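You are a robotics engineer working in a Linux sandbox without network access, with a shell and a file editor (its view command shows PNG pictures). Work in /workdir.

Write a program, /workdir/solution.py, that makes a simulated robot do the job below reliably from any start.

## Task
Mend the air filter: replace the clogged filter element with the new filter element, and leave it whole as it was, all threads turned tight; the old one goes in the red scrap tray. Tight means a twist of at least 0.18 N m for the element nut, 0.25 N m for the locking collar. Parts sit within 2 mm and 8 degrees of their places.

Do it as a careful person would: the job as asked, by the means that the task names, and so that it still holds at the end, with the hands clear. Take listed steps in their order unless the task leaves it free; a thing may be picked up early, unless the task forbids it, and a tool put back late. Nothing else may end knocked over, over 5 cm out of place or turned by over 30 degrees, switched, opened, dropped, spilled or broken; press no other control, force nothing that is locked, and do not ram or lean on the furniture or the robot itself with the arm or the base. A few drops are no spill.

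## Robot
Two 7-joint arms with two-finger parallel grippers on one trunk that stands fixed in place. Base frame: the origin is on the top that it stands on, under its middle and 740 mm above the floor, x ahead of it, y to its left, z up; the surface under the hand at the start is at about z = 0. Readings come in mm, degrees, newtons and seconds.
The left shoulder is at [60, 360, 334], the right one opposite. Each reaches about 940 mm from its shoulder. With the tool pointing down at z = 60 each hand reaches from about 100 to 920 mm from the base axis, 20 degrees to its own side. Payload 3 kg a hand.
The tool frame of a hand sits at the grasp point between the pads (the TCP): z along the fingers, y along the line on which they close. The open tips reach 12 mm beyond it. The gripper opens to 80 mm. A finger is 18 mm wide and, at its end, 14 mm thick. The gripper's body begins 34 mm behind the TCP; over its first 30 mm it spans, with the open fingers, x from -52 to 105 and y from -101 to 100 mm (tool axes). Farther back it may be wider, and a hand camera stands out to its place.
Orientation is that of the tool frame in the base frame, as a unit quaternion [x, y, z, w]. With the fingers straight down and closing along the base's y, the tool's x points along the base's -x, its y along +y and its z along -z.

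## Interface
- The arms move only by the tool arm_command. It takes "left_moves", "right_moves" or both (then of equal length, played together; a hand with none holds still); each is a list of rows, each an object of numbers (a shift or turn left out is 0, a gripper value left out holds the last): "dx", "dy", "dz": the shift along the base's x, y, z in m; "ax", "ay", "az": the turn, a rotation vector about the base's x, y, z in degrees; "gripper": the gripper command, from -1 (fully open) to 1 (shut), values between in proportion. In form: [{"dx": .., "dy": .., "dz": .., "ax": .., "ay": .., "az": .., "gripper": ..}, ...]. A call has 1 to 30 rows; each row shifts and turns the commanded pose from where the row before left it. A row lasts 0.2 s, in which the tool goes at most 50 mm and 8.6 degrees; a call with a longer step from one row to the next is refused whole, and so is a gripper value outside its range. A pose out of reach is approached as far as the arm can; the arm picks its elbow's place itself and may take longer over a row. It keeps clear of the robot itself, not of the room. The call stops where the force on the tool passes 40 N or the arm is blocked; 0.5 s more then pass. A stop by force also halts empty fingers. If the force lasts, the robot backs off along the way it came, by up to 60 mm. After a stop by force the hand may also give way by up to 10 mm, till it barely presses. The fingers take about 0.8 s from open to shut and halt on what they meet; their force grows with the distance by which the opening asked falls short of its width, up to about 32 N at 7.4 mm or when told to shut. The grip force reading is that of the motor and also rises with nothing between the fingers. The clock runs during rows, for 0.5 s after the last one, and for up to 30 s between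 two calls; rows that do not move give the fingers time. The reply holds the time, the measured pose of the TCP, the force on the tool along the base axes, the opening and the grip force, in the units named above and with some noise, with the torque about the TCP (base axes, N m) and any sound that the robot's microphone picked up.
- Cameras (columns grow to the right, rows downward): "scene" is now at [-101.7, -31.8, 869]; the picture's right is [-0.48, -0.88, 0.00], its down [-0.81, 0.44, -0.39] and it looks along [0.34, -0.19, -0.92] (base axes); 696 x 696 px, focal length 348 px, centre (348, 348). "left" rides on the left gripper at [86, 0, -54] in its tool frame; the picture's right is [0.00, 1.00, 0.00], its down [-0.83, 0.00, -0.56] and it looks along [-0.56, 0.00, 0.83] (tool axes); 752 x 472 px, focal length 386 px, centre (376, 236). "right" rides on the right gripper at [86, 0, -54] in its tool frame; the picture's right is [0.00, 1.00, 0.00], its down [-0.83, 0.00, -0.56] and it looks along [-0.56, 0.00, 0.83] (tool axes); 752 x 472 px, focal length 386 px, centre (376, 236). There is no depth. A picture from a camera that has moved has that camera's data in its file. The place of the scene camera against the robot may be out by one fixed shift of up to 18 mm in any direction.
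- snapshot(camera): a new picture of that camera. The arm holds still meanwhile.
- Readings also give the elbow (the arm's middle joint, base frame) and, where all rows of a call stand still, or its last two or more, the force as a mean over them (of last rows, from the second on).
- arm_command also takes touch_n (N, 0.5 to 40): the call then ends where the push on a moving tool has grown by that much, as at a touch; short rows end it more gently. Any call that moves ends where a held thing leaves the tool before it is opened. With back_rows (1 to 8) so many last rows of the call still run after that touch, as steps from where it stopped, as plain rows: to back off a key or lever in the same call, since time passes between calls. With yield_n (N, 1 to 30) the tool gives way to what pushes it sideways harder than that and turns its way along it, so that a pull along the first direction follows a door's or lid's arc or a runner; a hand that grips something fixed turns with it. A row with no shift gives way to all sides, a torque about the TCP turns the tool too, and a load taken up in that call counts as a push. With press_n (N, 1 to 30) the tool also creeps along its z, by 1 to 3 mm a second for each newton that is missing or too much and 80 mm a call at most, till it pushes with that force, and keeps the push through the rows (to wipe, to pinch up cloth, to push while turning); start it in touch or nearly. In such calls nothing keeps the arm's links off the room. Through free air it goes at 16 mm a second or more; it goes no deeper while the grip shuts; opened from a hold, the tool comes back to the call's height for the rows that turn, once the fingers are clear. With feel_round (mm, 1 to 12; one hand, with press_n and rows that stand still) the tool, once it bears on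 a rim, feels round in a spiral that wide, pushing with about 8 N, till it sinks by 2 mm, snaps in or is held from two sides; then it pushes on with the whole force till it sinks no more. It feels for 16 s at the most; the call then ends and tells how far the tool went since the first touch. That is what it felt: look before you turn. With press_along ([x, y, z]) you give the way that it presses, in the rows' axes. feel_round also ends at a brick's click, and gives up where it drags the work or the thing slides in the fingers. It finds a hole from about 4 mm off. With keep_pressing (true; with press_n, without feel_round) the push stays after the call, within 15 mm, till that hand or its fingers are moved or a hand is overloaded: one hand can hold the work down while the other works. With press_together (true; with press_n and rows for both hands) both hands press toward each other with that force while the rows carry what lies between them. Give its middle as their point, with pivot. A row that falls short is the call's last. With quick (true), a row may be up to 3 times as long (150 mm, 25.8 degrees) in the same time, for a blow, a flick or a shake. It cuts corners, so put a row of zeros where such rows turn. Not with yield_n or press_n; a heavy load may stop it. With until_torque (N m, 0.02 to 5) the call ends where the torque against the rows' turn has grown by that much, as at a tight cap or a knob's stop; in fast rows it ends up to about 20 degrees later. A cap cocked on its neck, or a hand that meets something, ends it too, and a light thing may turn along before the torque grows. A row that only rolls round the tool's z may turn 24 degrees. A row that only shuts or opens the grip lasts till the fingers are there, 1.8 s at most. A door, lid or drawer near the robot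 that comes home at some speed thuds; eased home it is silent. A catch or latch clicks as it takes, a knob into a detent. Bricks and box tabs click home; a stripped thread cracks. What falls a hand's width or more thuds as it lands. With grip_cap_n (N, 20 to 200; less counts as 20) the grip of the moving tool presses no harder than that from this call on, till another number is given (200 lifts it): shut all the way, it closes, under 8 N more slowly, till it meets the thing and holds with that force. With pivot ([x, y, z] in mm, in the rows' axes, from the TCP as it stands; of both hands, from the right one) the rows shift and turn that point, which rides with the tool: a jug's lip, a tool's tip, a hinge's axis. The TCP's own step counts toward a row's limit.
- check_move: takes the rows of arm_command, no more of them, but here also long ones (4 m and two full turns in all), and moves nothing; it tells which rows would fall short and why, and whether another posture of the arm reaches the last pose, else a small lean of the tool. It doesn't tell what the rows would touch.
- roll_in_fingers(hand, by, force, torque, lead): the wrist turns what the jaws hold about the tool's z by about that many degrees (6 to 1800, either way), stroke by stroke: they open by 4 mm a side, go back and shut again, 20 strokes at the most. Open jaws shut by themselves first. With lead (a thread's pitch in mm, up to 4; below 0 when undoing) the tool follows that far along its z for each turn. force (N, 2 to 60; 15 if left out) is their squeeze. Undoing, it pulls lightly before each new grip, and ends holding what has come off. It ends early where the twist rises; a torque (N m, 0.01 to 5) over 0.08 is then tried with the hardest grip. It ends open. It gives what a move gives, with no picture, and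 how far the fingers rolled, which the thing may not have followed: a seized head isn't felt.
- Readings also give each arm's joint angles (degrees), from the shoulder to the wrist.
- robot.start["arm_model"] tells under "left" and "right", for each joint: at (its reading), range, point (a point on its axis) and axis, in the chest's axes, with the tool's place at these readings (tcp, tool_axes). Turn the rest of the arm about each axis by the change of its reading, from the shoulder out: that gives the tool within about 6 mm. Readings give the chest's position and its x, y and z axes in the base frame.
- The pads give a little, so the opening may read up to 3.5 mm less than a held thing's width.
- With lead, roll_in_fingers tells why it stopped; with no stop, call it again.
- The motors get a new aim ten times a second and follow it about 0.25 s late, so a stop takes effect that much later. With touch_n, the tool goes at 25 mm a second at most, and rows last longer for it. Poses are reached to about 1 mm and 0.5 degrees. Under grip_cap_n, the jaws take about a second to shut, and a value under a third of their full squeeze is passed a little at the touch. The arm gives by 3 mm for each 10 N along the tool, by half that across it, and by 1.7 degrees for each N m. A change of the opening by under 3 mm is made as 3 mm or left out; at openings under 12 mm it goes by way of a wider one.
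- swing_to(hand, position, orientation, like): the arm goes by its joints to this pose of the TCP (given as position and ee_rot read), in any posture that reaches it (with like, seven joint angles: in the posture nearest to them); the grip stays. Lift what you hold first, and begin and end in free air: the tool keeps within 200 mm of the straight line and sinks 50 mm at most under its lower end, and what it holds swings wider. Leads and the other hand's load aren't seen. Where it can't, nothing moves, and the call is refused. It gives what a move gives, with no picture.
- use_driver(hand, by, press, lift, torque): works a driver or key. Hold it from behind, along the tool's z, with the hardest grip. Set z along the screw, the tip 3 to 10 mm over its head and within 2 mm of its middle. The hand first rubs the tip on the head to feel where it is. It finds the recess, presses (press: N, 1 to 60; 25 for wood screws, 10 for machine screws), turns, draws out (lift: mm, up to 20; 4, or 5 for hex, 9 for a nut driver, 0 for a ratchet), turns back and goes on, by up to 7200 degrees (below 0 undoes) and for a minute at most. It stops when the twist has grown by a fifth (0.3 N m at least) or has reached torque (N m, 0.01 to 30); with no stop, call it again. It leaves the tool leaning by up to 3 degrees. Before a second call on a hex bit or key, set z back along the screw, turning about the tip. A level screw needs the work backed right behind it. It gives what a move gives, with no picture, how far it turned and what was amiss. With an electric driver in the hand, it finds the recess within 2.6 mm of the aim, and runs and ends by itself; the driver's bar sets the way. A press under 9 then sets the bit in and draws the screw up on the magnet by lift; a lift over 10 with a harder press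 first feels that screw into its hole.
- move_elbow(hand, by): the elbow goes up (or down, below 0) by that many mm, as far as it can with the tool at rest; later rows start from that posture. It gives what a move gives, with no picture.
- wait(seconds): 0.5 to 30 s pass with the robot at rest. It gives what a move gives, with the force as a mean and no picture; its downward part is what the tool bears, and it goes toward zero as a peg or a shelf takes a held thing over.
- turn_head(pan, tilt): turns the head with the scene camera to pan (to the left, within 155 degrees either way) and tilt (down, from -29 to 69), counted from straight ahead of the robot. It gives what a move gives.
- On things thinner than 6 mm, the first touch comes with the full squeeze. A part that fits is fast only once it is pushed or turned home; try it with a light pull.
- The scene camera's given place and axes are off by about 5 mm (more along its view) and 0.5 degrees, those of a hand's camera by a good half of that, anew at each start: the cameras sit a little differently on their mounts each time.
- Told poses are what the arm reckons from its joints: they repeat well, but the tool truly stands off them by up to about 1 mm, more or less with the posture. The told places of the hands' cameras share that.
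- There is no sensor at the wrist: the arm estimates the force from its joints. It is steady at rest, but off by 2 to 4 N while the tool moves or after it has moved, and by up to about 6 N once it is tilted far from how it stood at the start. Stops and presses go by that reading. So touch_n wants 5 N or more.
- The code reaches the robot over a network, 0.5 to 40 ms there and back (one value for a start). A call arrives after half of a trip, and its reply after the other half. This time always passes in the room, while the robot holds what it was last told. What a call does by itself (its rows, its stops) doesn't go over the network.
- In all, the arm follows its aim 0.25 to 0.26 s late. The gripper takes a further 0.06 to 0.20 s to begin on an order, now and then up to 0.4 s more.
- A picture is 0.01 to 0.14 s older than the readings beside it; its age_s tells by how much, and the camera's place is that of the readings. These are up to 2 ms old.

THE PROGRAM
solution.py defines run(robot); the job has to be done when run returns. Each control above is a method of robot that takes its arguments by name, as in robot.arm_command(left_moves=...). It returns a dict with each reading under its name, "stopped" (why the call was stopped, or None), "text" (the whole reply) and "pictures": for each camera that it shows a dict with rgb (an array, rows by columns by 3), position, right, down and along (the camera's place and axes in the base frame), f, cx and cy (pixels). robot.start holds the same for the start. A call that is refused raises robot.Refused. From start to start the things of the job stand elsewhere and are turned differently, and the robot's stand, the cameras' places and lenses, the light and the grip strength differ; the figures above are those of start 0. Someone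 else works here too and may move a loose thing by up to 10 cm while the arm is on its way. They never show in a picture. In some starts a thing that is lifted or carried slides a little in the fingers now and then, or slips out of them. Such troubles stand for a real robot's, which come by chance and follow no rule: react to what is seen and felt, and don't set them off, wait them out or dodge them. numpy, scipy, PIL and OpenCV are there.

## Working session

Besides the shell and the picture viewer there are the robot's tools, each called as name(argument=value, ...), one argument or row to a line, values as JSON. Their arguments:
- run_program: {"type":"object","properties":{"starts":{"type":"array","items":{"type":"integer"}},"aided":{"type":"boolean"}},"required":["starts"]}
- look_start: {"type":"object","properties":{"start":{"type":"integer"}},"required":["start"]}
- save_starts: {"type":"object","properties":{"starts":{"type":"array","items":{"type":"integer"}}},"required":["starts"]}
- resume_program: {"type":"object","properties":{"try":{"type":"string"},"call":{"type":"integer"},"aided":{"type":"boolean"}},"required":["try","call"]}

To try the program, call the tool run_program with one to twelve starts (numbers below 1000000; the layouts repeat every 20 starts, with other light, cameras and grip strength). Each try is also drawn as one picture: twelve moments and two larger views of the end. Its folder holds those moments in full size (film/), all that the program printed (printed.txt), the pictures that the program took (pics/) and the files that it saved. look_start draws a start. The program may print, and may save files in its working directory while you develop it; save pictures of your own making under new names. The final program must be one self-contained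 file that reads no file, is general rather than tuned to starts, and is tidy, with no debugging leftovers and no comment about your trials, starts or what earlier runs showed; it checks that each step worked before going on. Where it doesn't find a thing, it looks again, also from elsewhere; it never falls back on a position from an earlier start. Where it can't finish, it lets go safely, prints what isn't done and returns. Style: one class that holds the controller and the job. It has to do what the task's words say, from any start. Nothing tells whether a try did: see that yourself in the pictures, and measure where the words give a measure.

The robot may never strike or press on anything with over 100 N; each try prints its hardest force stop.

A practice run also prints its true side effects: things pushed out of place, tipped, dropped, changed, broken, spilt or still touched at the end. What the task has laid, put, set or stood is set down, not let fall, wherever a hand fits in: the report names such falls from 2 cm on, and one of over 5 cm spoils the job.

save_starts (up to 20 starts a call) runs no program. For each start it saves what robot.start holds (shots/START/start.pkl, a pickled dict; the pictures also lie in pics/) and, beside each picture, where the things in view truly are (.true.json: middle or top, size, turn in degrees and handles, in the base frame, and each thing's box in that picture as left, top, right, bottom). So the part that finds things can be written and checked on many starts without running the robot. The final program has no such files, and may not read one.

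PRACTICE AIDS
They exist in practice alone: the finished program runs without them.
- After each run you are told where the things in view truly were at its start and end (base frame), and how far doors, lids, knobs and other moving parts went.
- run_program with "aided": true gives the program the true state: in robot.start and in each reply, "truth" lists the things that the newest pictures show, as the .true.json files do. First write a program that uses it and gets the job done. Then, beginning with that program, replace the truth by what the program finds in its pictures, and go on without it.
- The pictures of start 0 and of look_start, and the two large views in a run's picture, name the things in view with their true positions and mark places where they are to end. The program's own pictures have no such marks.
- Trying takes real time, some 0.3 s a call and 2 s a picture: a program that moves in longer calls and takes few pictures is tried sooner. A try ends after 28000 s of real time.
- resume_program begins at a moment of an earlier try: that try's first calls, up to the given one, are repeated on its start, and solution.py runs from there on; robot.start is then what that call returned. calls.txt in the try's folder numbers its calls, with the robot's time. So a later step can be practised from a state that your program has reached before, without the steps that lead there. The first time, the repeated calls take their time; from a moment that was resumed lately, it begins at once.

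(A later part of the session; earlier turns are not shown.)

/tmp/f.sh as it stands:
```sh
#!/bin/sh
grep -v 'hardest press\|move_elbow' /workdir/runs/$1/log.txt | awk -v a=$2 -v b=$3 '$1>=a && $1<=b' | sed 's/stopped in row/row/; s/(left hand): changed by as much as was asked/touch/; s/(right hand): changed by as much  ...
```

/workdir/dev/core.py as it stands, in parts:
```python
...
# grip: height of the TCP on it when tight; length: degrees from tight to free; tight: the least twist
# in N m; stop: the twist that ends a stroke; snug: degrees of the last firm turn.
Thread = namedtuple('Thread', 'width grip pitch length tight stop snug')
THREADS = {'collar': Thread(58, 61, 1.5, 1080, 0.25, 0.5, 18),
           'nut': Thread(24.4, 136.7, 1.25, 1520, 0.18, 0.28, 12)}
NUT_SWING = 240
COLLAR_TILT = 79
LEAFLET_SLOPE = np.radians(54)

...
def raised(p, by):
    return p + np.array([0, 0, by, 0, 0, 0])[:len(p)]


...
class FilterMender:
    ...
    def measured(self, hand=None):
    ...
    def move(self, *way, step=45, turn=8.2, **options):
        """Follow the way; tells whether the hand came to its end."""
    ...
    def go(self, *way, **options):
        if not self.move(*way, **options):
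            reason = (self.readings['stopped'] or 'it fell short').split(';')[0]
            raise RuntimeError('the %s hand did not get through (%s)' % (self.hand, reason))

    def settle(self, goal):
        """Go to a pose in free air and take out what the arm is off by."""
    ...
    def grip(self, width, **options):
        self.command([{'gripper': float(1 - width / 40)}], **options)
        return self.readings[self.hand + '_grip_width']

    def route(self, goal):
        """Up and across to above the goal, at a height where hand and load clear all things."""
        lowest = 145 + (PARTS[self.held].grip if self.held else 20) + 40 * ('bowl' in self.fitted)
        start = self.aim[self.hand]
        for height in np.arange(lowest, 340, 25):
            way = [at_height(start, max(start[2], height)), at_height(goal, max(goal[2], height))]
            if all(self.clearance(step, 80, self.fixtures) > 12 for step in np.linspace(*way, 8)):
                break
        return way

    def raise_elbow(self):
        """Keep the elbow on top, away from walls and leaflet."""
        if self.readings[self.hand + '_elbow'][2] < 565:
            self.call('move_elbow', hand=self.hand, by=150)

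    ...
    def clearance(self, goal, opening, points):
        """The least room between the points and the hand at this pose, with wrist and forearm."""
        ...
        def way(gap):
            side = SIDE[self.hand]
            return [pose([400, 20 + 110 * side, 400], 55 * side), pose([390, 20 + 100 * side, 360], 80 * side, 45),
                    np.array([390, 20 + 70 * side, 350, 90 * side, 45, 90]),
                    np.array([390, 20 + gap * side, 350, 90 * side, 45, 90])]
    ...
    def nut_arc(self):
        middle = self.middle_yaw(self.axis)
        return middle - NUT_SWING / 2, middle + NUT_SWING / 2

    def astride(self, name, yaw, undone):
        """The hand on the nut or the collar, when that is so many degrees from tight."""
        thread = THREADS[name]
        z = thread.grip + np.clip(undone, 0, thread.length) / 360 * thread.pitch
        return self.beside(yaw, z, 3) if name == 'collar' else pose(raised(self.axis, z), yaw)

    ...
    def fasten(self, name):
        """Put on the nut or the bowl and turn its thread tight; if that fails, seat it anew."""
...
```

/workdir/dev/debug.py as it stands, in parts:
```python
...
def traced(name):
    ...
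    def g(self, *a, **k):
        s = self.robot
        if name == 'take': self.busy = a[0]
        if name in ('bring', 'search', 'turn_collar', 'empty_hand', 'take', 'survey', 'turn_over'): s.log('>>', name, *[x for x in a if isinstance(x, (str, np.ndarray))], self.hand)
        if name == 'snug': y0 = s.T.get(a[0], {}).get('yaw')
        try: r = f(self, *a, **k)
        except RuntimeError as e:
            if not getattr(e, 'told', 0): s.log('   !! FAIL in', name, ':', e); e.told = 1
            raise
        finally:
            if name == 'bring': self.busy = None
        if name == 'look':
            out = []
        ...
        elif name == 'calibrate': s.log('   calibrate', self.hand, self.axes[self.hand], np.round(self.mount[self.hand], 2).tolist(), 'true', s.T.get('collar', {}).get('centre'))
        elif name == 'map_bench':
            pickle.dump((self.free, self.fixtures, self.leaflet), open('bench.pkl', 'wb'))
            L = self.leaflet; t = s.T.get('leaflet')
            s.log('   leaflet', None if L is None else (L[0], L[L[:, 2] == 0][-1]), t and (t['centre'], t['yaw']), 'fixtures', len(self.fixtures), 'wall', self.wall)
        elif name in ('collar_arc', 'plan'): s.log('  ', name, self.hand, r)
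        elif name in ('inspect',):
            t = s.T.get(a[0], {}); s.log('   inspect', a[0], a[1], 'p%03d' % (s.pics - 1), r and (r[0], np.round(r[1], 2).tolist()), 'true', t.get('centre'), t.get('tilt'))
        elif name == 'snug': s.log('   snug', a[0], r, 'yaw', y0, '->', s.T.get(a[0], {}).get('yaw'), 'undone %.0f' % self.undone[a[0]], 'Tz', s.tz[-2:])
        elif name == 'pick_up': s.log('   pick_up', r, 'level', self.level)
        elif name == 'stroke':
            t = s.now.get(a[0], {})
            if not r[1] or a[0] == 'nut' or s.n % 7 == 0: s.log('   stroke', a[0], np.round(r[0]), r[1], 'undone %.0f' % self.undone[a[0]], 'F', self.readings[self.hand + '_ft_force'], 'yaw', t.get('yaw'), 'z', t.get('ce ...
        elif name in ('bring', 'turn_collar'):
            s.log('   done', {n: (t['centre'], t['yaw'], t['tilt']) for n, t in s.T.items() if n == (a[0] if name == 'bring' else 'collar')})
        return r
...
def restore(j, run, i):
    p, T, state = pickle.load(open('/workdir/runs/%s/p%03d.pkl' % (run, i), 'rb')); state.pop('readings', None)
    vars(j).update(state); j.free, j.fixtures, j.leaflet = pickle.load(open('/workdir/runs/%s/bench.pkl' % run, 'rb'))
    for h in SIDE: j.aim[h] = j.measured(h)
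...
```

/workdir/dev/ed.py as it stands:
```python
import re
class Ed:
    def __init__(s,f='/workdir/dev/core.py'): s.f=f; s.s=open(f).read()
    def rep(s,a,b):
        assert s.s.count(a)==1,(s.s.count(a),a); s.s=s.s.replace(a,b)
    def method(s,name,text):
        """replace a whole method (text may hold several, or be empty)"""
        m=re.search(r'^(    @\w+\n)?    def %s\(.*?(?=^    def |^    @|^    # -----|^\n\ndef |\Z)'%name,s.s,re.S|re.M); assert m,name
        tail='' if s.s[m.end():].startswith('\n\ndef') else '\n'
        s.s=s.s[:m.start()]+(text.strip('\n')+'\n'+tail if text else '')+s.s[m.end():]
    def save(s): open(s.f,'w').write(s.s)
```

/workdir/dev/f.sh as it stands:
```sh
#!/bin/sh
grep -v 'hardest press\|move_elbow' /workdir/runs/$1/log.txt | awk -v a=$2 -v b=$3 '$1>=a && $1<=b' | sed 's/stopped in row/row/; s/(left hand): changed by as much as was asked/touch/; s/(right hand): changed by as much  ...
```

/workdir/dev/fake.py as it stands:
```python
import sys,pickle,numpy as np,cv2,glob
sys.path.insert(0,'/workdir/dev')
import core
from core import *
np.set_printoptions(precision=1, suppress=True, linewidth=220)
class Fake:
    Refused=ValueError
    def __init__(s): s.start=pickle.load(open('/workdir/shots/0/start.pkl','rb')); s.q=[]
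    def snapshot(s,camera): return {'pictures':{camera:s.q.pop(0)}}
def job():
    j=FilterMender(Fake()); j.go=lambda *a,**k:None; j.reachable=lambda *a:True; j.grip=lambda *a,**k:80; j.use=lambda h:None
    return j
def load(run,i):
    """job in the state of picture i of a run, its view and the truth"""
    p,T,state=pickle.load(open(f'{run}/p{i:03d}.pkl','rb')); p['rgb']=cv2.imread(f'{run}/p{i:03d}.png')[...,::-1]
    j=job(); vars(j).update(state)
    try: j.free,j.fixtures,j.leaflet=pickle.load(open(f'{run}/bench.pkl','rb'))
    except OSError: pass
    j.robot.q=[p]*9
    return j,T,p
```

run_program(
  starts=[110,111,112,113,114,115,117,119,120,121,122,127],
  aided=true,
)

```text
start 110: the program ran to its end; ended at 1064 s after 783 calls; force stops 0; side effects: none; picture: runs/048_start110/film.png
truly, at the start (base frame, mm): new filter element middle [202.0, -73.0, 18.0], turned 86.0 degrees; clear filter bowl middle [280.0, -40.0, 111.0], turned -90.0 degrees; slotted guard middle [280.0, -40.0, 100.0], turned -90.0 degrees; element nut middle [280.0, -40.0, 129.0], turned -90.0 degrees; locking collar middle [280.0, -40.0, 58.0], turned -90.0 degrees; scrap top [275.0, -270.0, 4.0], turned -90.0 degrees; filter leaflet middle [520.0, -23.0, 133.0], turned -86.0 degrees; red scrap tray middle [275.0, -270.0, 11.0], turned -90.0 degrees
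truly, at the end (base frame, mm): swirl ring middle [280.0, -40.0, 65.0], turned -90.0 degrees; new filter element middle [280.0, -40.0, 88.0], turned 25.0 degrees; element seal middle [280.0, -40.0, 110.0], turned 104.0 degrees; clear filter bowl middle [280.0, -40.0, 110.0], turned -92.0 degrees; slotted guard middle [280.0, -40.0, 100.0], turned -95.0 degrees; element nut middle [280.0, -40.0, 129.0], turned 85.0 degrees; locking collar middle [280.0, -40.0, 58.0], turned -88.0 degrees; clogged filter element middle [274.0, -266.0, 22.0], turned -26.0 degrees; scrap top [275.0, -270.0, 4.0], turned -90.0 degrees; filter leaflet middle [520.0, -23.0, 133.0], turned -86.0 degrees; red scrap tray middle [275.0, -270.0, 11.0], turned -90.0 degrees
The filter is mended.

start 111: the program ran to its end; ended at 1092 s after 851 calls; force stops 0; side effects: none; picture: runs/048_start111/film.png
truly, at the start (base frame, mm): new filter element middle [190.0, 21.0, 18.0], turned -126.0 degrees; clear filter bowl middle [280.0, 60.0, 111.0], turned -90.0 degrees; slotted guard middle [280.0, 60.0, 100.0], turned -90.0 degrees; element nut middle [280.0, 60.0, 129.0], turned -90.0 degrees; locking collar middle [280.0, 60.0, 58.0], turned -90.0 degrees; scrap top [340.0, -94.0, 4.0], turned 63.0 degrees; filter leaflet middle [555.0, 2.0, 133.0], turned -85.0 degrees; ribbed grip middle [398.0, 445.0, 54.0], turned -90.0 degrees
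truly, at the end (base frame, mm): swirl ring middle [280.0, 60.0, 65.0], turned -91.0 degrees; new filter element middle [281.0, 61.0, 88.0], turned 173.0 degrees; baffle disc middle [280.0, 60.0, 118.0], turned -142.0 degrees; clear filter bowl middle [280.0, 60.0, 110.0], turned -90.0 degrees; slotted guard middle [280.0, 60.0, 100.0], turned -89.0 degrees; element nut middle [280.0, 60.0, 129.0], turned 66.0 degrees; locking collar middle [280.0, 60.0, 58.0], turned -72.0 degrees; clogged filter element middle [340.0, -92.0, 22.0], turned -81.0 degrees; scrap top [340.0, -94.0, 4.0], turned 63.0 degrees; red scrap tray middle [340.0, -94.0, 11.0], turned 63.0 degrees; filter leaflet middle [555.0, 2.0, 133.0], turned -85.0 degrees
The filter is mended.

start 112: the program ran to its end; ended at 1190 s after 924 calls; force stops 0; side effects: none; picture: runs/048_start112/film.png
truly, at the start (base frame, mm): clear filter bowl middle [280.0, 60.0, 111.0], turned -90.0 degrees; slotted guard middle [280.0, 60.0, 100.0], turned -90.0 degrees; element nut middle [280.0, 60.0, 129.0], turned -90.0 degrees; locking collar middle [280.0, 60.0, 58.0], turned -90.0 degrees; scrap top [213.0, -113.0, 4.0], turned -83.0 degrees; filter leaflet middle [542.0, -63.0, 133.0], turned -84.0 degrees
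truly, at the end (base frame, mm): swirl ring middle [280.0, 60.0, 65.0], turned -90.0 degrees; new filter element middle [280.0, 60.0, 88.0], turned -109.0 degrees; baffle disc middle [280.0, 60.0, 118.0], turned 45.0 degrees; clear filter bowl middle [280.0, 59.0, 110.0], turned -89.0 degrees; slotted guard middle [280.0, 60.0, 100.0], turned -88.0 degrees; element nut middle [280.0, 60.0, 129.0], turned 13.0 degrees; locking collar middle [280.0, 60.0, 58.0], turned -96.0 degrees; clogged filter element middle [216.0, -112.0, 22.0], turned -93.0 degrees; scrap top [213.0, -113.0, 4.0], turned -83.0 degrees; red scrap tray middle [213.0, -113.0, 11.0], turned -83.0 degrees; filter leaflet middle [542.0, -63.0, 133.0], turned -84.0 degrees
The filter is mended.

start 113: the program ran to its end; ended at 981 s after 744 calls; force stops 0; side effects: none; picture: runs/048_start113/film.png
truly, at the start (base frame, mm): new filter element middle [145.0, 53.0, 18.0], turned -136.0 degrees; clear filter bowl middle [280.0, 60.0, 111.0], turned -90.0 degrees; slotted guard middle [280.0, 60.0, 100.0], turned -90.0 degrees; element nut middle [280.0, 60.0, 129.0], turned -90.0 degrees; locking collar middle [280.0, 60.0, 58.0], turned -90.0 degrees; scrap top [341.0, -56.0, 4.0], turned 9.0 degrees; filter leaflet middle [591.0, 92.0, 133.0], turned -81.0 degrees; ribbed grip middle [398.0, 445.0, 54.0], turned -90.0 degrees; fleece disc middle [322.0, 445.0, 30.0], turned -90.0 degrees; backing pad middle [398.0, 529.0, 20.0], turned -90.0 degrees
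truly, at the end (base frame, mm): swirl ring middle [280.0, 60.0, 65.0], turned -90.0 degrees; new filter element middle [279.0, 60.0, 88.0], turned -113.0 degrees; baffle disc middle [279.0, 60.0, 118.0], turned 179.0 degrees; clear filter bowl middle [279.0, 60.0, 110.0], turned -90.0 degrees; slotted guard middle [280.0, 60.0, 100.0], turned -87.0 degrees; element nut middle [280.0, 60.0, 129.0], turned 60.0 degrees; locking collar middle [280.0, 60.0, 58.0], turned -111.0 degrees; clogged filter element middle [339.0, -58.0, 22.0], turned -116.0 degrees; scrap top [341.0, -56.0, 4.0], turned 9.0 degrees; red scrap tray middle [341.0, -56.0, 11.0], turned 9.0 degrees; filter leaflet middle [591.0, 92.0, 133.0], turned -81.0 degrees
The filter is mended.

start 114: the program ran to its end; ended at 1028 s after 795 calls; force stops 0; side effects: none; picture: runs/048_start114/film.png
truly, at the start (base frame, mm): new filter element middle [289.0, -60.0, 18.0], turned 163.0 degrees; clear filter bowl middle [280.0, 60.0, 111.0], turned -90.0 degrees; slotted guard middle [280.0, 60.0, 100.0], turned -90.0 degrees; element nut middle [280.0, 60.0, 129.0], turned -90.0 degrees; locking collar middle [280.0, 60.0, 58.0], turned -90.0 degrees; scrap top [275.0, -170.0, 4.0], turned -90.0 degrees; filter leaflet middle [536.0, -1.0, 133.0], turned -90.0 degrees; ribbed grip middle [398.0, 445.0, 54.0], turned -90.0 degrees
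truly, at the end (base frame, mm): swirl ring middle [280.0, 60.0, 65.0], turned -90.0 degrees; new filter element middle [281.0, 60.0, 88.0], turned -175.0 degrees; baffle disc middle [280.0, 60.0, 118.0], turned -105.0 degrees; clear filter bowl middle [279.0, 60.0, 110.0], turned -90.0 degrees; slotted guard middle [280.0, 60.0, 100.0], turned -90.0 degrees; element nut middle [280.0, 60.0, 129.0], turned 83.0 degrees; locking collar middle [280.0, 60.0, 58.0], turned -73.0 degrees; clogged filter element middle [275.0, -169.0, 22.0], turned -133.0 degrees; scrap top [275.0, -170.0, 4.0], turned -90.0 degrees; filter leaflet middle [536.0, -1.0, 133.0], turned -90.0 degrees; red scrap tray middle [275.0, -170.0, 11.0], turned -90.0 degrees
The filter is mended.

start 115: the program ran to its end; ended at 1029 s after 808 calls; force stops 0; side effects: none; picture: runs/048_start115/film.png
truly, at the start (base frame, mm): new filter element middle [188.0, 105.0, 18.0], turned -176.0 degrees; clear filter bowl middle [280.0, 60.0, 111.0], turned -90.0 degrees; slotted guard middle [280.0, 60.0, 100.0], turned -90.0 degrees; element nut middle [280.0, 60.0, 129.0], turned -90.0 degrees; locking collar middle [280.0, 60.0, 58.0], turned -90.0 degrees; scrap top [330.0, -102.0, 4.0], turned 94.0 degrees; filter leaflet middle [537.0, -75.0, 133.0], turned -96.0 degrees
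truly, at the end (base frame, mm): swirl ring middle [280.0, 60.0, 65.0], turned -89.0 degrees; new filter element middle [279.0, 60.0, 88.0], turned 147.0 degrees; baffle disc middle [281.0, 60.0, 118.0], turned -118.0 degrees; clear filter bowl middle [279.0, 60.0, 110.0], turned -90.0 degrees; slotted guard middle [279.0, 60.0, 100.0], turned -90.0 degrees; element nut middle [280.0, 60.0, 129.0], turned 84.0 degrees; locking collar middle [280.0, 60.0, 58.0], turned -111.0 degrees; clogged filter element middle [328.0, -104.0, 22.0], turned -95.0 degrees; scrap top [330.0, -102.0, 4.0], turned 94.0 degrees; red scrap tray middle [330.0, -102.0, 11.0], turned 94.0 degrees; filter leaflet middle [537.0, -75.0, 133.0], turned -96.0 degrees
The filter is mended.

start 117: the program ran to its end; ended at 1397 s after 1160 calls; force stops 0; side effects: none; picture: runs/048_start117/film.png
truly, at the start (base frame, mm): new filter element middle [358.0, 24.0, 18.0], turned 77.0 degrees; clear filter bowl middle [280.0, 60.0, 111.0], turned -90.0 degrees; slotted guard middle [280.0, 60.0, 100.0], turned -90.0 degrees; element nut middle [280.0, 60.0, 129.0], turned -90.0 degrees; locking collar middle [280.0, 60.0, 58.0], turned -90.0 degrees; scrap top [147.0, -49.0, 4.0], turned -176.0 degrees; filter leaflet middle [542.0, 4.0, 133.0], turned -75.0 degrees; ribbed grip middle [398.0, 445.0, 54.0], turned -90.0 degrees
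truly, at the end (base frame, mm): swirl ring middle [280.0, 59.0, 65.0], turned -90.0 degrees; new filter element middle [280.0, 59.0, 88.0], turned 131.0 degrees; baffle disc middle [280.0, 60.0, 118.0], turned -61.0 degrees; clear filter bowl middle [280.0, 60.0, 110.0], turned -89.0 degrees; slotted guard middle [280.0, 60.0, 100.0], turned -89.0 degrees; element nut middle [280.0, 60.0, 129.0], turned 66.0 degrees; locking collar middle [280.0, 60.0, 58.0], turned -110.0 degrees; clogged filter element middle [145.0, -49.0, 22.0], turned -142.0 degrees; scrap top [147.0, -49.0, 4.0], turned -176.0 degrees; red scrap tray middle [147.0, -49.0, 11.0], turned -176.0 degrees; filter leaflet middle [542.0, 4.0, 133.0], turned -75.0 degrees
The filter is mended.

start 119: the program ran to its end; ended at 1415 s after 1109 calls; force stops 0; side effects: none; picture: runs/048_start119/film.png
truly, at the start (base frame, mm): new filter element middle [264.0, -88.0, 18.0], turned 148.0 degrees; clear filter bowl middle [230.0, 10.0, 111.0], turned -90.0 degrees; slotted guard middle [230.0, 10.0, 100.0], turned -90.0 degrees; element nut middle [230.0, 10.0, 129.0], turned -90.0 degrees; locking collar middle [230.0, 10.0, 58.0], turned -90.0 degrees; scrap top [114.0, -92.0, 4.0], turned -95.0 degrees; filter leaflet middle [453.0, -1.0, 133.0], turned -102.0 degrees
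truly, at the end (base frame, mm): swirl ring middle [230.0, 9.0, 65.0], turned -90.0 degrees; new filter element middle [230.0, 11.0, 88.0], turned -148.0 degrees; baffle disc middle [230.0, 10.0, 118.0], turned -141.0 degrees; clear filter bowl middle [230.0, 10.0, 110.0], turned -90.0 degrees; slotted guard middle [230.0, 10.0, 100.0], turned -90.0 degrees; element nut middle [230.0, 10.0, 129.0], turned -122.0 degrees; locking collar middle [230.0, 10.0, 58.0], turned -111.0 degrees; clogged filter element middle [116.0, -92.0, 22.0], turned -142.0 degrees; scrap top [114.0, -92.0, 4.0], turned -95.0 degrees; filter leaflet middle [453.0, -1.0, 133.0], turned -102.0 degrees; red scrap tray middle [114.0, -92.0, 11.0], turned -95.0 degrees
The filter is mended.

start 120: the program ran to its end; ended at 896 s after 658 calls; force stops 0; side effects: none; picture: runs/048_start120/film.png
truly, at the start (base frame, mm): new filter element middle [292.0, -195.0, 18.0], turned 57.0 degrees; clear filter bowl middle [280.0, -40.0, 111.0], turned -90.0 degrees; slotted guard middle [280.0, -40.0, 100.0], turned -90.0 degrees; element nut middle [280.0, -40.0, 129.0], turned -90.0 degrees; locking collar middle [280.0, -40.0, 58.0], turned -90.0 degrees; scrap top [184.0, -244.0, 4.0], turned -109.0 degrees; filter leaflet middle [618.0, -143.0, 133.0], turned -92.0 degrees
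truly, at the end (base frame, mm): swirl ring middle [280.0, -40.0, 65.0], turned -91.0 degrees; new filter element middle [280.0, -40.0, 88.0], turned 78.0 degrees; clear filter bowl middle [280.0, -40.0, 110.0], turned -90.0 degrees; slotted guard middle [281.0, -40.0, 100.0], turned -90.0 degrees; element nut middle [280.0, -40.0, 129.0], turned 44.0 degrees; locking collar middle [280.0, -40.0, 58.0], turned -77.0 degrees; clogged filter element middle [184.0, -243.0, 22.0], turned -168.0 degrees; scrap top [184.0, -244.0, 4.0], turned -109.0 degrees; red scrap tray middle [184.0, -244.0, 11.0], turned -109.0 degrees; filter leaflet middle [618.0, -143.0, 133.0], turned -92.0 degrees
Trying again: the left hand did not get through (stopped in row 13 (left hand): the held thing left the tool).
The filter is mended.

start 121: the program ran to its end; ended at 1039 s after 762 calls; force stops 0; side effects: none; picture: runs/048_start121/film.png
truly, at the start (base frame, mm): new filter element middle [331.0, -35.0, 18.0], turned -82.0 degrees; clear filter bowl middle [230.0, 10.0, 111.0], turned -90.0 degrees; slotted guard middle [230.0, 10.0, 100.0], turned -90.0 degrees; element nut middle [230.0, 10.0, 129.0], turned -90.0 degrees; locking collar middle [230.0, 10.0, 58.0], turned -90.0 degrees; scrap top [225.0, -220.0, 4.0], turned -90.0 degrees; filter leaflet middle [492.0, -107.0, 133.0], turned -89.0 degrees
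truly, at the end (base frame, mm): swirl ring middle [230.0, 10.0, 65.0], turned -90.0 degrees; new filter element middle [230.0, 10.0, 88.0], turned -154.0 degrees; baffle disc middle [230.0, 10.0, 118.0], turned -176.0 degrees; clear filter bowl middle [229.0, 10.0, 110.0], turned -90.0 degrees; slotted guard middle [230.0, 10.0, 100.0], turned -89.0 degrees; element nut middle [230.0, 10.0, 129.0], turned 40.0 degrees; locking collar middle [230.0, 10.0, 58.0], turned -119.0 degrees; clogged filter element middle [226.0, -218.0, 22.0], turned -145.0 degrees; scrap top [225.0, -220.0, 4.0], turned -90.0 degrees; filter leaflet middle [492.0, -107.0, 133.0], turned -89.0 degrees; red scrap tray middle [225.0, -220.0, 11.0], turned -90.0 degrees
The filter is mended.

start 122: the program ran to its end; ended at 1184 s after 998 calls; force stops 1, the hardest at 40 N; side effects: none; picture: runs/048_start122/film.png
truly, at the start (base frame, mm): new filter element middle [9.0, -104.0, 18.0], turned 151.0 degrees; clear filter bowl middle [180.0, 60.0, 111.0], turned -90.0 degrees; slotted guard middle [180.0, 60.0, 100.0], turned -90.0 degrees; element nut middle [180.0, 60.0, 129.0], turned -90.0 degrees; locking collar middle [180.0, 60.0, 58.0], turned -90.0 degrees; scrap top [167.0, -113.0, 4.0], turned 69.0 degrees; filter leaflet middle [391.0, 114.0, 133.0], turned -85.0 degrees; ribbed grip middle [298.0, 445.0, 54.0], turned -90.0 degrees
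truly, at the end (base frame, mm): swirl ring middle [180.0, 60.0, 65.0], turned -90.0 degrees; new filter element middle [180.0, 61.0, 88.0], turned -137.0 degrees; baffle disc middle [180.0, 60.0, 118.0], turned -135.0 degrees; clear filter bowl middle [180.0, 60.0, 110.0], turned -90.0 degrees; slotted guard middle [180.0, 60.0, 100.0], turned -81.0 degrees; element nut middle [180.0, 60.0, 129.0], turned 109.0 degrees; locking collar middle [180.0, 60.0, 58.0], turned -110.0 degrees; clogged filter element middle [169.0, -113.0, 22.0], turned -85.0 degrees; scrap top [167.0, -113.0, 4.0], turned 69.0 degrees; filter leaflet middle [391.0, 114.0, 133.0], turned -85.0 degrees; red scrap tray middle [167.0, -113.0, 11.0], turned 69.0 degrees
The filter is mended.

start 127: the program ran to its end; ended at 1035 s after 789 calls; force stops 0; side effects: none; picture: runs/048_start127/film.png
truly, at the start (base frame, mm): new filter element middle [352.0, 51.0, 18.0], turned -12.0 degrees; clear filter bowl middle [280.0, 60.0, 111.0], turned -90.0 degrees; slotted guard middle [280.0, 60.0, 100.0], turned -90.0 degrees; element nut middle [280.0, 60.0, 129.0], turned -90.0 degrees; locking collar middle [280.0, 60.0, 58.0], turned -90.0 degrees; scrap top [169.0, -92.0, 4.0], turned 70.0 degrees; filter leaflet middle [554.0, -50.0, 133.0], turned -91.0 degrees; ribbed grip middle [398.0, 445.0, 54.0], turned -90.0 degrees; fleece disc middle [322.0, 445.0, 30.0], turned -90.0 degrees; backing pad middle [398.0, 529.0, 20.0], turned -90.0 degrees
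truly, at the end (base frame, mm): swirl ring middle [280.0, 60.0, 65.0], turned -91.0 degrees; new filter element middle [280.0, 60.0, 88.0], turned 26.0 degrees; baffle disc middle [280.0, 60.0, 118.0], turned 29.0 degrees; clear filter bowl middle [280.0, 60.0, 110.0], turned -89.0 degrees; slotted guard middle [280.0, 60.0, 100.0], turned -84.0 degrees; element nut middle [280.0, 60.0, 129.0], turned 56.0 degrees; locking collar middle [280.0, 60.0, 58.0], turned -99.0 degrees; clogged filter element middle [169.0, -93.0, 22.0], turned -133.0 degrees; scrap top [169.0, -92.0, 4.0], turned 70.0 degrees; red scrap tray middle [169.0, -92.0, 11.0], turned 70.0 degrees; filter leaflet middle [560.0, -48.0, 133.0], turned -92.0 degrees
The filter is mended.
```

```bash
cd /workdir; grep -c leant runs/048_*/log.txt | grep -v ':0'; grep snug runs/048_*/log.txt | sed 's/runs.048_//; s/.log.txt//; s/  */ /g' | cut -c1-120; grep '!! \(FAIL\|MOVED\)' runs/048_*/log.txt | sed 's/runs.048_//; s/.log.txt//; s/  */ /g'| cut -c1-170; grep -h "passed\|over 40\|40 N" runs/048_start122/log.txt | cut -c1-300; grep -h "heard" runs/048_*/log.txt | grep -o "heard.*" | sort | uniq -c
```

```text
start110: 556 766.8 snug nut True yaw 85.0 -> 85.0 undone -1 Tz [0.36, 0.14]
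start110: 780 1057.4 snug collar True yaw -80.0 -> -88.0 undone -51 Tz [0.86, 0.05]
start111: 527 729.0 snug nut False yaw 76.0 -> 75.0 undone -57 Tz [0.08, 0.08]
start111: 539 741.8 snug nut False yaw 73.0 -> 72.0 undone -90 Tz [0.15, 0.08]
start111: 552 756.3 snug nut False yaw 69.0 -> 69.0 undone -127 Tz [0.22, 0.17]
start111: 564 767.3 snug nut False yaw 69.0 -> 68.0 undone -140 Tz [0.23, 0.07]
start111: 575 778.0 snug nut False yaw 68.0 -> 68.0 undone -153 Tz [0.23, 0.12]
start111: 590 791.1 snug nut False yaw 67.0 -> 67.0 undone -166 Tz [0.21, 0.03]
start111: 602 801.6 snug nut True yaw 67.0 -> 66.0 undone -178 Tz [0.32, 0.12]
start111: 848 1086.0 snug collar True yaw -66.0 -> -72.0 undone -39 Tz [0.47, 0.11]
start112: 678 892.5 snug nut True yaw 15.0 -> 13.0 undone -63 Tz [0.29, -0.01]
start112: 921 1183.4 snug collar True yaw -89.0 -> -96.0 undone -34 Tz [0.75, 0.11]
start113: 520 706.8 snug nut True yaw 64.0 -> 60.0 undone 9 Tz [0.29, -0.08]
start113: 741 974.4 snug collar True yaw -99.0 -> -111.0 undone -26 Tz [1.79, 0.19]
start114: 541 726.5 snug nut True yaw 89.0 -> 83.0 undone -1 Tz [0.26, -0.06]
start114: 792 1021.6 snug collar True yaw -67.0 -> -73.0 undone -35 Tz [0.6, -0.09]
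start115: 615 786.7 snug nut True yaw 87.0 -> 84.0 undone -14 Tz [0.53, 0.18]
start115: 805 1023.1 snug collar True yaw -99.0 -> -111.0 undone -34 Tz [1.01, -0.4]
start117: 670 877.3 snug nut False yaw 71.0 -> 71.0 undone -41 Tz [0.2, 0.12]
start117: 681 887.5 snug nut False yaw 71.0 -> 71.0 undone -54 Tz [0.16, 0.04]
start117: 692 897.7 snug nut False yaw 71.0 -> 70.0 undone -66 Tz [0.25, 0.12]
start117: 703 908.1 snug nut False yaw 70.0 -> 70.0 undone -79 Tz [0.16, 0.01]
start117: 714 918.2 snug nut False yaw 70.0 -> 69.0 undone -92 Tz [0.11, 0.0]
start117: 725 930.6 snug nut False yaw 68.0 -> 67.0 undone -129 Tz [0.13, 0.03]
start117: 736 940.9 snug nut False yaw 67.0 -> 67.0 undone -142 Tz [0.13, -0.04]
start117: 747 950.9 snug nut False yaw 67.0 -> 66.0 undone -154 Tz [0.09, -0.07]
start117: 760 962.0 snug nut True yaw 66.0 -> 66.0 undone -166 Tz [0.21, 0.01]
start117:1157 1390.8 snug collar True yaw -101.0 -> -110.0 undone -29 Tz [1.16, 0.12]
start119: 536 761.4 snug nut False yaw -115.0 -> -116.0 undone -58 Tz [-0.05, -0.08]
start119: 547 774.3 snug nut False yaw -116.0 -> -116.0 undone -88 Tz [0.0, -0.04]
start119: 558 786.7 snug nut False yaw -116.0 -> -116.0 undone -119 Tz [0.0, -0.03]
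start119: 569 798.8 snug nut False yaw -116.0 -> -116.0 undone -150 Tz [0.05, 0.0]
start119: 580 811.5 snug nut False yaw -116.0 -> -116.0 undone -180 Tz [0.05, -0.02]
start119: 591 824.0 snug nut False yaw -117.0 -> -117.0 undone -213 Tz [0.12, 0.05]
start119: 602 836.1 snug nut False yaw -117.0 -> -117.0 undone -244 Tz [-0.12, -0.04]
start119: 613 848.7 snug nut False yaw -117.0 -> -117.0 undone -278 Tz [0.15, 0.11]
start119: 624 859.0 snug nut False yaw -117.0 -> -117.0 undone -292 Tz [0.07, -0.02]
start119: 635 869.6 snug nut False yaw -117.0 -> -117.0 undone -306 Tz [0.02, -0.06]
start119: 646 882.3 snug nut False yaw -118.0 -> -118.0 undone -339 Tz [0.09, 0.01]
start119: 658 895.1 snug nut False yaw -118.0 -> -118.0 undone -372 Tz [0.01, -0.07]
start119: 669 908.1 snug nut False yaw -118.0 -> -118.0 undone -405 Tz [-0.02, -0.1]
start119: 683 922.8 snug nut False yaw -119.0 -> -119.0 undone -438 Tz [-0.06, -0.12]
start119: 698 938.3 snug nut False yaw -119.0 -> -119.0 undone -473 Tz [-0.01, -0.02]
start119: 709 949.1 snug nut False yaw -119.0 -> -119.0 undone -486 Tz [0.04, -0.06]
start119: 720 960.1 snug nut False yaw -119.0 -> -119.0 undone -500 Tz [0.08, -0.05]
start119: 734 974.2 snug nut False yaw -119.0 -> -120.0 undone -513 Tz [0.15, 0.06]
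start119: 745 985.0 snug nut False yaw -120.0 -> -120.0 undone -526 Tz [0.04, -0.02]
start119: 756 995.5 snug nut False yaw -120.0 -> -120.0 undone -538 Tz [0.16, 0.08]
start119: 767 1008.1 snug nut False yaw -120.0 -> -120.0 undone -575 Tz [0.08, -0.02]
start119: 782 1024.0 snug nut False yaw -121.0 -> -121.0 undone -610 Tz [0.08, -0.06]
start119: 793 1034.9 snug nut False yaw -121.0 -> -121.0 undone -622 Tz [-0.02, -0.08]
start119: 804 1045.2 snug nut False yaw -121.0 -> -121.0 undone -635 Tz [-0.06, -0.11]
start119: 815 1055.7 snug nut False yaw -121.0 -> -121.0 undone -648 Tz [0.07, -0.07]
start119: 826 1066.3 snug nut False yaw -121.0 -> -122.0 undone -661 Tz [0.15, 0.0]
start119: 837 1076.9 snug nut False yaw -122.0 -> -122.0 undone -674 Tz [0.08, -0.07]
start119: 848 1087.2 snug nut True yaw -122.0 -> -122.0 undone -687 Tz [0.1, -0.09]
start119:1106 1408.2 snug collar True yaw -98.0 -> -111.0 undone -27 Tz [1.76, 0.23]
start120: 489 680.1 snug nut True yaw 46.0 -> 44.0 undone -82 Tz [0.34, -0.04]
start120: 654 888.3 snug collar True yaw -66.0 -> -77.0 undone -30 Tz [1.21, -0.15]
start121: 530 747.7 snug nut True yaw 46.0 -> 40.0 undone 1 Tz [0.35, -0.08]
start121: 759 1032.6 snug collar True yaw -113.0 -> -119.0 undone -28 Tz [1.28, 0.6]
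start122: 682 823.8 snug nut True yaw 114.0 -> 109.0 undone -1 Tz [0.14, -0.23]
start122: 995 1177.5 snug collar True yaw -106.0 -> -110.0 undone -65 Tz [0.85, 0.0]
start127: 583 779.3 snug nut True yaw 61.0 -> 56.0 undone -19 Tz [0.24, -0.11]
start127: 786 1028.9 snug collar True yaw -90.0 -> -99.0 undone -43 Tz [0.94, 0.07]
start120: 286 403.0 !! FAIL in take : the left hand did not get through (stopped in row 13 (left hand): the held thing left the tool)
start127: 441 540.9 !! MOVED leaflet [554.0, -50.0, 133.0] -> [560.0, -48.0, 133.0] tilt 0 yaw -91.0 -92.0
 483  568.2        {'touch_n': 6} p [ 169.1 -113.    34.4] F [0.2, 1.3, 0.4] Tz -0.04 w 23.5 stopped in row 12 (left hand): passed its limit at 40 N (the readings are from after the stop)
```

```bash
cd /workdir && sh dev/f.sh 048_start127 415 450 200; sh dev/f.sh 048_start120 270 300 200
```

```text
 415 514.0 {'touch_n': 6} p [291.9 -89.2 13.7] F [1.5, 2.0, 0.0] Tz 0.04 w 23.1 row 13 touch
 418 516.0 look p016 [ 291.9 -89.2 36.3 -137.3 -0. -0.1] nut [-0.1 -1.3]; seal [ 0.3 -0.2]
 418 516.0 done {'seal': ([292.0, -89.0, 4.0], 169.0, 0)}
 418 516.0 >> bring old element tray left
 420 516.0 plan left [ 280.1 59.2 100. -113.8 0. 0. ]
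 423 520.5 >> take old element [ 280.1 59.2 100. -113.8 0. 0. ] left
 430 528.9 look p017 [ 183.6 -85.7 175. -151.4 0. 0. ] tray [-2.9 -2.9]; baffle [-0.7 -3.5]
 432 530.6 held old element [ 0.4 -0. 11.8 0. ] tcp [169.7 -93.3 55.8] w 24.0
 433 533.8 {'touch_n': 6} p [169.3 -93.3 34. ] F [-0.1, 1.0, 0.9] Tz 0.1 w 24.0 row 13 touch
 436 535.8 look p018 [ 169.3 -93.3 68. -151.5 -0.4 -0. ] tray [-3.8 -2.3]; baffle [-0.1 -2.2]; old element [ 0.3 -0.6]
 436 535.8 done {'old element': ([169.0, -93.0, 22.0], -133.0, 0)}
 436 535.8 >> bring new element filter left
 438 535.8 plan left [ 352. 49.2 30. -181.8 0. -14. ]
 441 540.9 !! MOVED leaflet [554.0, -50.0, 133.0] -> [560.0, -48.0, 133.0] tilt 0 yaw -91.0 -92.0
 442 540.9 look p019 [ 459. 45.9 165. -181.8 0. -14. ] bowl [ 0.1 -1.3]; nut [-0.2 0.4]; seal [-0.2 1.1]; new element [-1.3 -0.5]
 445 543.5 look p020 [ 352. 49.2 64. -181.8 0. -14. ] nut [0.2 0.6]; seal [-0.8 0.7]; new element [-0.1 -1.2]
 446 544.4 >> take new element [ 351.9 49.8 30. -181.8 0. -14. ] left
 449 549.0 held new element [ 2.9 -0.6 10.7 0. ] tcp [351.8 50.5 49.1] w 23.7
 271 383.9 look p015 [ 396.5 -89.3 158.4 -188.8 0. 0. ] bowl [-0.3 -0.7]; new element [-1.2 0.4]
 273 385.6 held seal [-1.4 0.2 10.2 0. ] tcp [387.4 -89.1 35.2] w 22.8
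 274 388.8 {'touch_n': 6} p [387.6 -88.4 14. ] F [0.0, 0.8, 0.7] Tz 0.06 w 22.8 row 13 touch
 277 390.9 look p016 [ 387.6 -88.4 36.6 -188.9 -0.3 -0.3] seal [ 0.1 -0.5]
 277 390.9 done {'seal': ([387.0, -88.0, 4.0], 136.0, 0)}
 277 390.9 >> bring old element tray left
 279 390.9 plan left [ 279.6 -39.8 100. -151.2 0. 0. ]
 283 396.1 >> take old element [ 279.6 -39.8 100. -151.2 0. 0. ] left
 286 403.0 {'touch_n': 15} p [279.2 -39.5 163.7] F [0.3, 0.7, -1.0] Tz -0.08 w 0.0 row 13 (left hand): the held thing left the tool
 286 403.0 !! FAIL in take : the left hand did not get through (row 13 (left hand): the held thing left the tool)
 286 403.0 >> empty_hand left
 287 404.5 wait {'seconds': 1.0} p [279.2 -39.5 163.6] F [0.3, 0.6, -0.9] Tz -0.08 w 0.0 
 294 411.1 look p017 [ 302.5 39.1 215. -106.2 0. 0. ] tray [-0.3 2.1]; bowl [-0.5 -0.8]; nut [-0.2 -0.6]; baffle [-2.1 -4.1]; seal [-1.2 -2.5]; new element [-1.2 -2.1]
 296 411.1 plan left [ 279.6 -39.8 100. -106.2 0. 0. ]
 300 415.3 >> take old element [ 279.6 -39.8 100. -106.2 0. 0. ] left
```

```bash
cd /workdir && grep -h "  leaflet" runs/048_*/log.txt | sed 's/  */ /g' | cut -c1-200; cat > /tmp/t3.py <<'EOF'
import sys; sys.path.insert(0,'/workdir/dev')
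from fake import *
j,T,p=load('runs/048_start127',19)
a=np.array([169.3,-93.3,165,-151.5,0,0]); b=j.aim['left']
print([round(j.clearance(s,80,j.fixtures)) for s in np.linspace(a,b,12)])
EOF
python /tmp/t3.py; grep -l "MOVED leaflet" runs/*/log.txt | while read f; do grep -H "MOVED leaflet" $f | cut -c1-150; done
```

```text
 24 16.9 leaflet (array([ 438. , -252.1, 0. ]), array([411.5, 182. , 0. ])) ([520.0, -23.0, 133.0], -86.0) fixtures 1038 wall 660.0
 24 17.2 leaflet (array([ 483.6, -220.1, 0. ]), array([441.9, 212.9, 0. ])) ([555.0, 2.0, 133.0], -85.0) fixtures 890 wall 668.0
 24 19.4 leaflet (array([ 476.6, -284. , 0. ]), array([427.3, 148.2, 0. ])) ([542.0, -63.0, 133.0], -84.0) fixtures 926 wall 664.0
 24 18.7 leaflet (array([ 528.4, -124.1, 0. ]), array([462.6, 290.7, 0. ])) ([591.0, 92.0, 133.0], -81.0) fixtures 843 wall 664.0
 24 16.8 leaflet (array([ 446.1, -220. , 0. ]), array([438.5, 214.9, 0. ])) ([536.0, -1.0, 133.0], -90.0) fixtures 926 wall 660.0
 24 17.1 leaflet (array([ 422.5, -279.9, 0. ]), array([468. , 152.7, 0. ])) ([537.0, -75.0, 133.0], -96.0) fixtures 930 wall 664.0
 24 18.4 leaflet (array([ 503.8, -228.5, 0. ]), array([391.3, 191.7, 0. ])) ([542.0, 4.0, 133.0], -75.0) fixtures 938 wall 664.0
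 24 18.1 leaflet (array([ 322.2, -191.9, 0. ]), array([405.2, 235.1, 0. ])) ([453.0, -1.0, 133.0], -102.0) fixtures 974 wall 664.0
 24 17.4 leaflet (array([ 516. , -351.8, 0. ]), array([535. , 82.7, 0. ])) ([618.0, -143.0, 133.0], -92.0) fixtures 1038 wall 664.0
 24 17.3 leaflet (array([ 397.1, -332. , 0. ]), array([393.2, 118. , 0. ])) ([492.0, -107.0, 133.0], -89.0) fixtures 1001 wall 664.0
 24 16.8 leaflet (array([316.5, -96. , 0. ]), array([278.6, 337.3, 0. ])) ([391.0, 114.0, 133.0], -85.0) fixtures 806 wall 636.0
 24 17.7 leaflet (array([ 462.6, -272. , 0. ]), array([466.4, 163. , 0. ])) ([554.0, -50.0, 133.0], -91.0) fixtures 894 wall 664.0
[100, 100, 100, 100, 100, 100, 100, 100, 83, 61, 40, 18]
runs/020_start5/log.txt:  53   33.3    !! MOVED leaflet [525.0, -33.0, 133.0] -> [547.0, -78.0, 133.0] tilt 0 yaw -93.0 -97.0
runs/034_start47/log.txt: 443  547.6    !! MOVED leaflet [554.0, -50.0, 133.0] -> [559.0, -51.0, 133.0] tilt 0 yaw -91.0 -92.0
runs/035_start62/log.txt: 423  506.6    !! MOVED leaflet [391.0, 115.0, 133.0] -> [406.0, 122.0, 133.0] tilt 0 yaw -85.0 -81.0
runs/035_start62/log.txt: 424  509.7    !! MOVED leaflet [406.0, 122.0, 133.0] -> [410.0, 126.0, 133.0] tilt 0 yaw -81.0 -80.0
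runs/035_start62/log.txt: 431  517.5    !! MOVED leaflet [410.0, 126.0, 133.0] -> [393.0, 124.0, 133.0] tilt 0 yaw -80.0 -85.0
runs/035_start62/log.txt: 621  664.3    !! MOVED leaflet [394.0, 126.0, 133.0] -> [393.0, 130.0, 133.0] tilt 0 yaw -84.0 -84.0
runs/035_start62/log.txt: 712  824.5    !! MOVED leaflet [392.0, 136.0, 133.0] -> [391.0, 145.0, 133.0] tilt 0 yaw -84.0 -84.0
runs/035_start62/log.txt: 722  831.7    !! MOVED leaflet [391.0, 145.0, 133.0] -> [394.0, 152.0, 133.0] tilt 0 yaw -84.0 -83.0
runs/048_start127/log.txt: 441  540.9    !! MOVED leaflet [554.0, -50.0, 133.0] -> [560.0, -48.0, 133.0] tilt 0 yaw -91.0 -92.0
```

View /workdir/runs/048_start127/film.png

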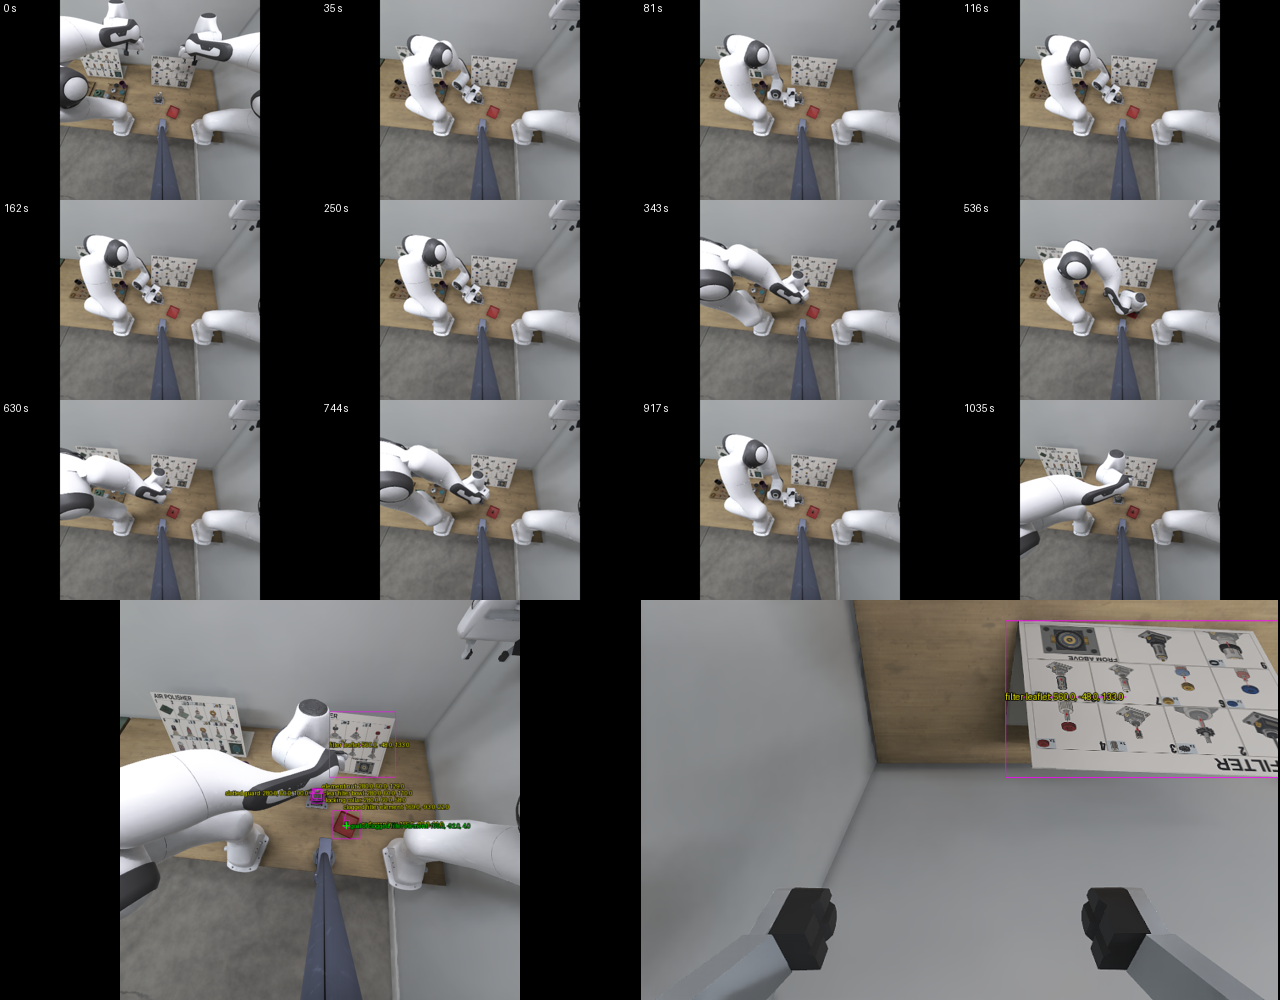

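```bash
cd /workdir && python - <<'EOF'
import sys; sys.path.insert(0,'dev')
from ed import Ed
e=Ed()
e.rep("""# in N m; stop: the twist that ends a stroke; snug: degrees of the last firm turn.
Thread = namedtuple('Thread', 'width grip pitch length tight stop snug')
THREADS = {'collar': Thread(58, 61, 1.5, 1080, 0.25, 0.5, 18),
           'nut': Thread(24.4, 136.7, 1.25, 1520, 0.18, 0.28, 12)}
""","""# in N m; stop: the twist that ends a stroke; firm: the twist that ends the last, slow turn.
Thread = namedtuple('Thread', 'width grip pitch length tight stop firm')
THREADS = {'collar': Thread(58, 61, 1.5, 1080, 0.25, 0.5, 0.7),
           'nut': Thread(24.4, 136.7, 1.25, 1520, 0.18, 0.28, 0.38)}
""")
e.rep("LEAFLET_SLOPE = np.radians(54)","LEAFLET_SLOPE = np.radians(55)")
e.rep("self.fixtures) > 12 for step in np.linspace(*way, 8))","self.fixtures) > 30 for step in np.linspace(*way, 10))")
e.method('stroke','''
    def wind_back(self, name, yaw):
        """Open the fingers and bring the hand round to this yaw."""
        undone = self.undone[name]
        self.grip(THREADS[name].width + 14)
        self.go(*[self.astride(name, step, undone) for step in np.linspace(self.aim[self.hand][3], yaw, 3)[1:]])
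        if name == 'collar':
            self.raise_elbow()
        self.settle(self.astride(name, yaw, undone))

    def take_hold(self, name, yaw):
        self.wind_back(name, yaw)
        if abs(self.grip(0, grip_cap_n=200) - THREADS[name].width) > 4:
            raise RuntimeError('the fingers did not close on the %s' % name)

    def stroke(self, name, start, end, **options):
        """Take a new hold and turn; gives the angle, and whether the hand went the whole way."""
        self.take_hold(name, start)
        arrived = self.move(*[self.astride(name, yaw, self.undone[name] + yaw - start)
                              for yaw in np.linspace(start, end, 3)[1:]], **options)
        angle = self.measured()[3] - start
        self.undone[name] += angle
        return abs(angle), arrived
''')
e.method('snug','''
    def twists(self, name, yaws):
        """Turn from yaw to yaw, and give the twist that is read at rest at each."""
        for yaw in yaws:
            self.go(self.astride(name, yaw, self.undone[name]))
            yield self.readings[self.hand + '_torque'][2]

    def snug(self, name, low, high):
        """Turn on slowly till it is firm, or the fingers have slid over a facet; tells whether it is tight."""
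        thread = THREADS[name]
        yaws = np.arange(high - 3, max(low, high - 54) - 1, -3)
        self.wind_back(name, high)
        idle = np.mean(list(self.twists(name, yaws[:10])))
        self.take_hold(name, high)
        felt = []
        for twist in self.twists(name, yaws):
            felt.append(twist - idle)
            if len(felt) > 1 and np.mean(felt[-2:]) > thread.firm:
                return True
        return np.percentile(felt, 75) > 1.3 * thread.tight
''')
e.save()
e=Ed('/workdir/dev/debug.py')
e.rep("'Tz', s.tz[-2:])","'Tz', s.tz[t0:])")
e.rep("if name == 'snug': y0 =","if name == 'snug': t0 = len(s.tz); y0 =")
e.save()
EOF
cat > /tmp/x.py <<'EOF'
def experiment(j):
    import glob
    s=j.robot; restore(j,'048_start119',N); j.held=None; j.hand='left'
    j.undone['nut']=-40
    print(j.snug('nut',*j.nut_arc()))
    j.grip(45); j.go(raised(j.aim['left'],30),step=15)
    j.fasten('bowl')
EOF
grep -n "look p\|snug nut\|bring" runs/048_start119/log.txt | awk '$2>440 && $2<560' | cut -c1-100;  grep -n "stroke nut" runs/048_start119/log.txt | awk '$2>480 && $2<540' | cut -c1-100; python - <<'EOF'
import pickle,glob
for f in sorted(glob.glob('/workdir/runs/048_start119/p*.pkl'))[-8:]:
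    p,T,s=pickle.load(open(f,'rb')); print(f[-8:],s['readings']['time'],s['fitted'],s['held'])
EOF
```

```text
89: 454  591.2 >> bring nut filter left
91: 460  595.3    look p028 [ 262.  -115.7  165.  -131.9    0.     0. ] tray [-2.  -1.9]; nut [-1.7 
92: 463  597.2    look p029 [ 228.  -153.6   43.  -131.9    0.     0. ] nut [-0.8 -0.2]
109: 536  761.4    snug nut False yaw -115.0 -> -116.0 undone -58 Tz [-0.05, -0.08]
113: 547  774.3    snug nut False yaw -116.0 -> -116.0 undone -88 Tz [0.0, -0.04]
117: 558  786.7    snug nut False yaw -116.0 -> -116.0 undone -119 Tz [0.0, -0.03]
97: 490  645.6    stroke nut 240.0 True undone 1040 F [7.0, -1.3, -0.9] yaw -157.0 z 133.0 elbow [ 7
98: 495  661.7    stroke nut 240.0 True undone 800 F [6.0, -2.1, 0.5] yaw -38.0 z 132.0 elbow [ 79. 
99: 501  679.6    stroke nut 240.0 True undone 560 F [2.8, -0.6, -0.2] yaw 82.0 z 131.0 elbow [ 79. 
100: 506  697.7    stroke nut 239.0 True undone 320 F [7.1, -2.9, -1.5] yaw -157.0 z 130.0 elbow [ 7
101: 514  724.4    stroke nut 240.0 True undone 81 F [3.9, -1.9, -0.1] yaw -37.0 z 130.0 elbow [ 80.
103: 520  741.1    stroke nut 89.0 False undone -9 F [-0.7, -0.8, -1.7] yaw -112.0 z 129.0 elbow [ 7
105: 525  748.5    stroke nut 18.0 False undone -27 F [-0.4, -0.2, 0.2] yaw -115.0 z 129.0 elbow [ 7
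107: 530  754.9    stroke nut 19.0 False undone -46 F [-0.4, 0.5, 0.3] yaw -115.0 z 129.0 elbow [ 72
108: 535  760.4    stroke nut 12.0 True undone -58 F [0.5, 0.0, 0.2] yaw -116.0 z 129.0 elbow [ 72. 
p027.pkl 591.2 ['new element', 'seal'] None
p028.pkl 595.3 ['new element', 'seal', 'baffle'] None
p029.pkl 597.2 ['new element', 'seal', 'baffle'] None
p030.pkl 627.2 ['new element', 'seal', 'baffle'] None
p031.pkl 1091.9 ['new element', 'seal', 'baffle', 'nut'] None
p032.pkl 1093.0 ['new element', 'seal', 'baffle', 'nut'] None
p033.pkl 1113.0 ['new element', 'seal', 'baffle', 'nut'] None
p034.pkl 1115.7 ['new element', 'seal', 'baffle', 'nut', 'bowl'] None
```

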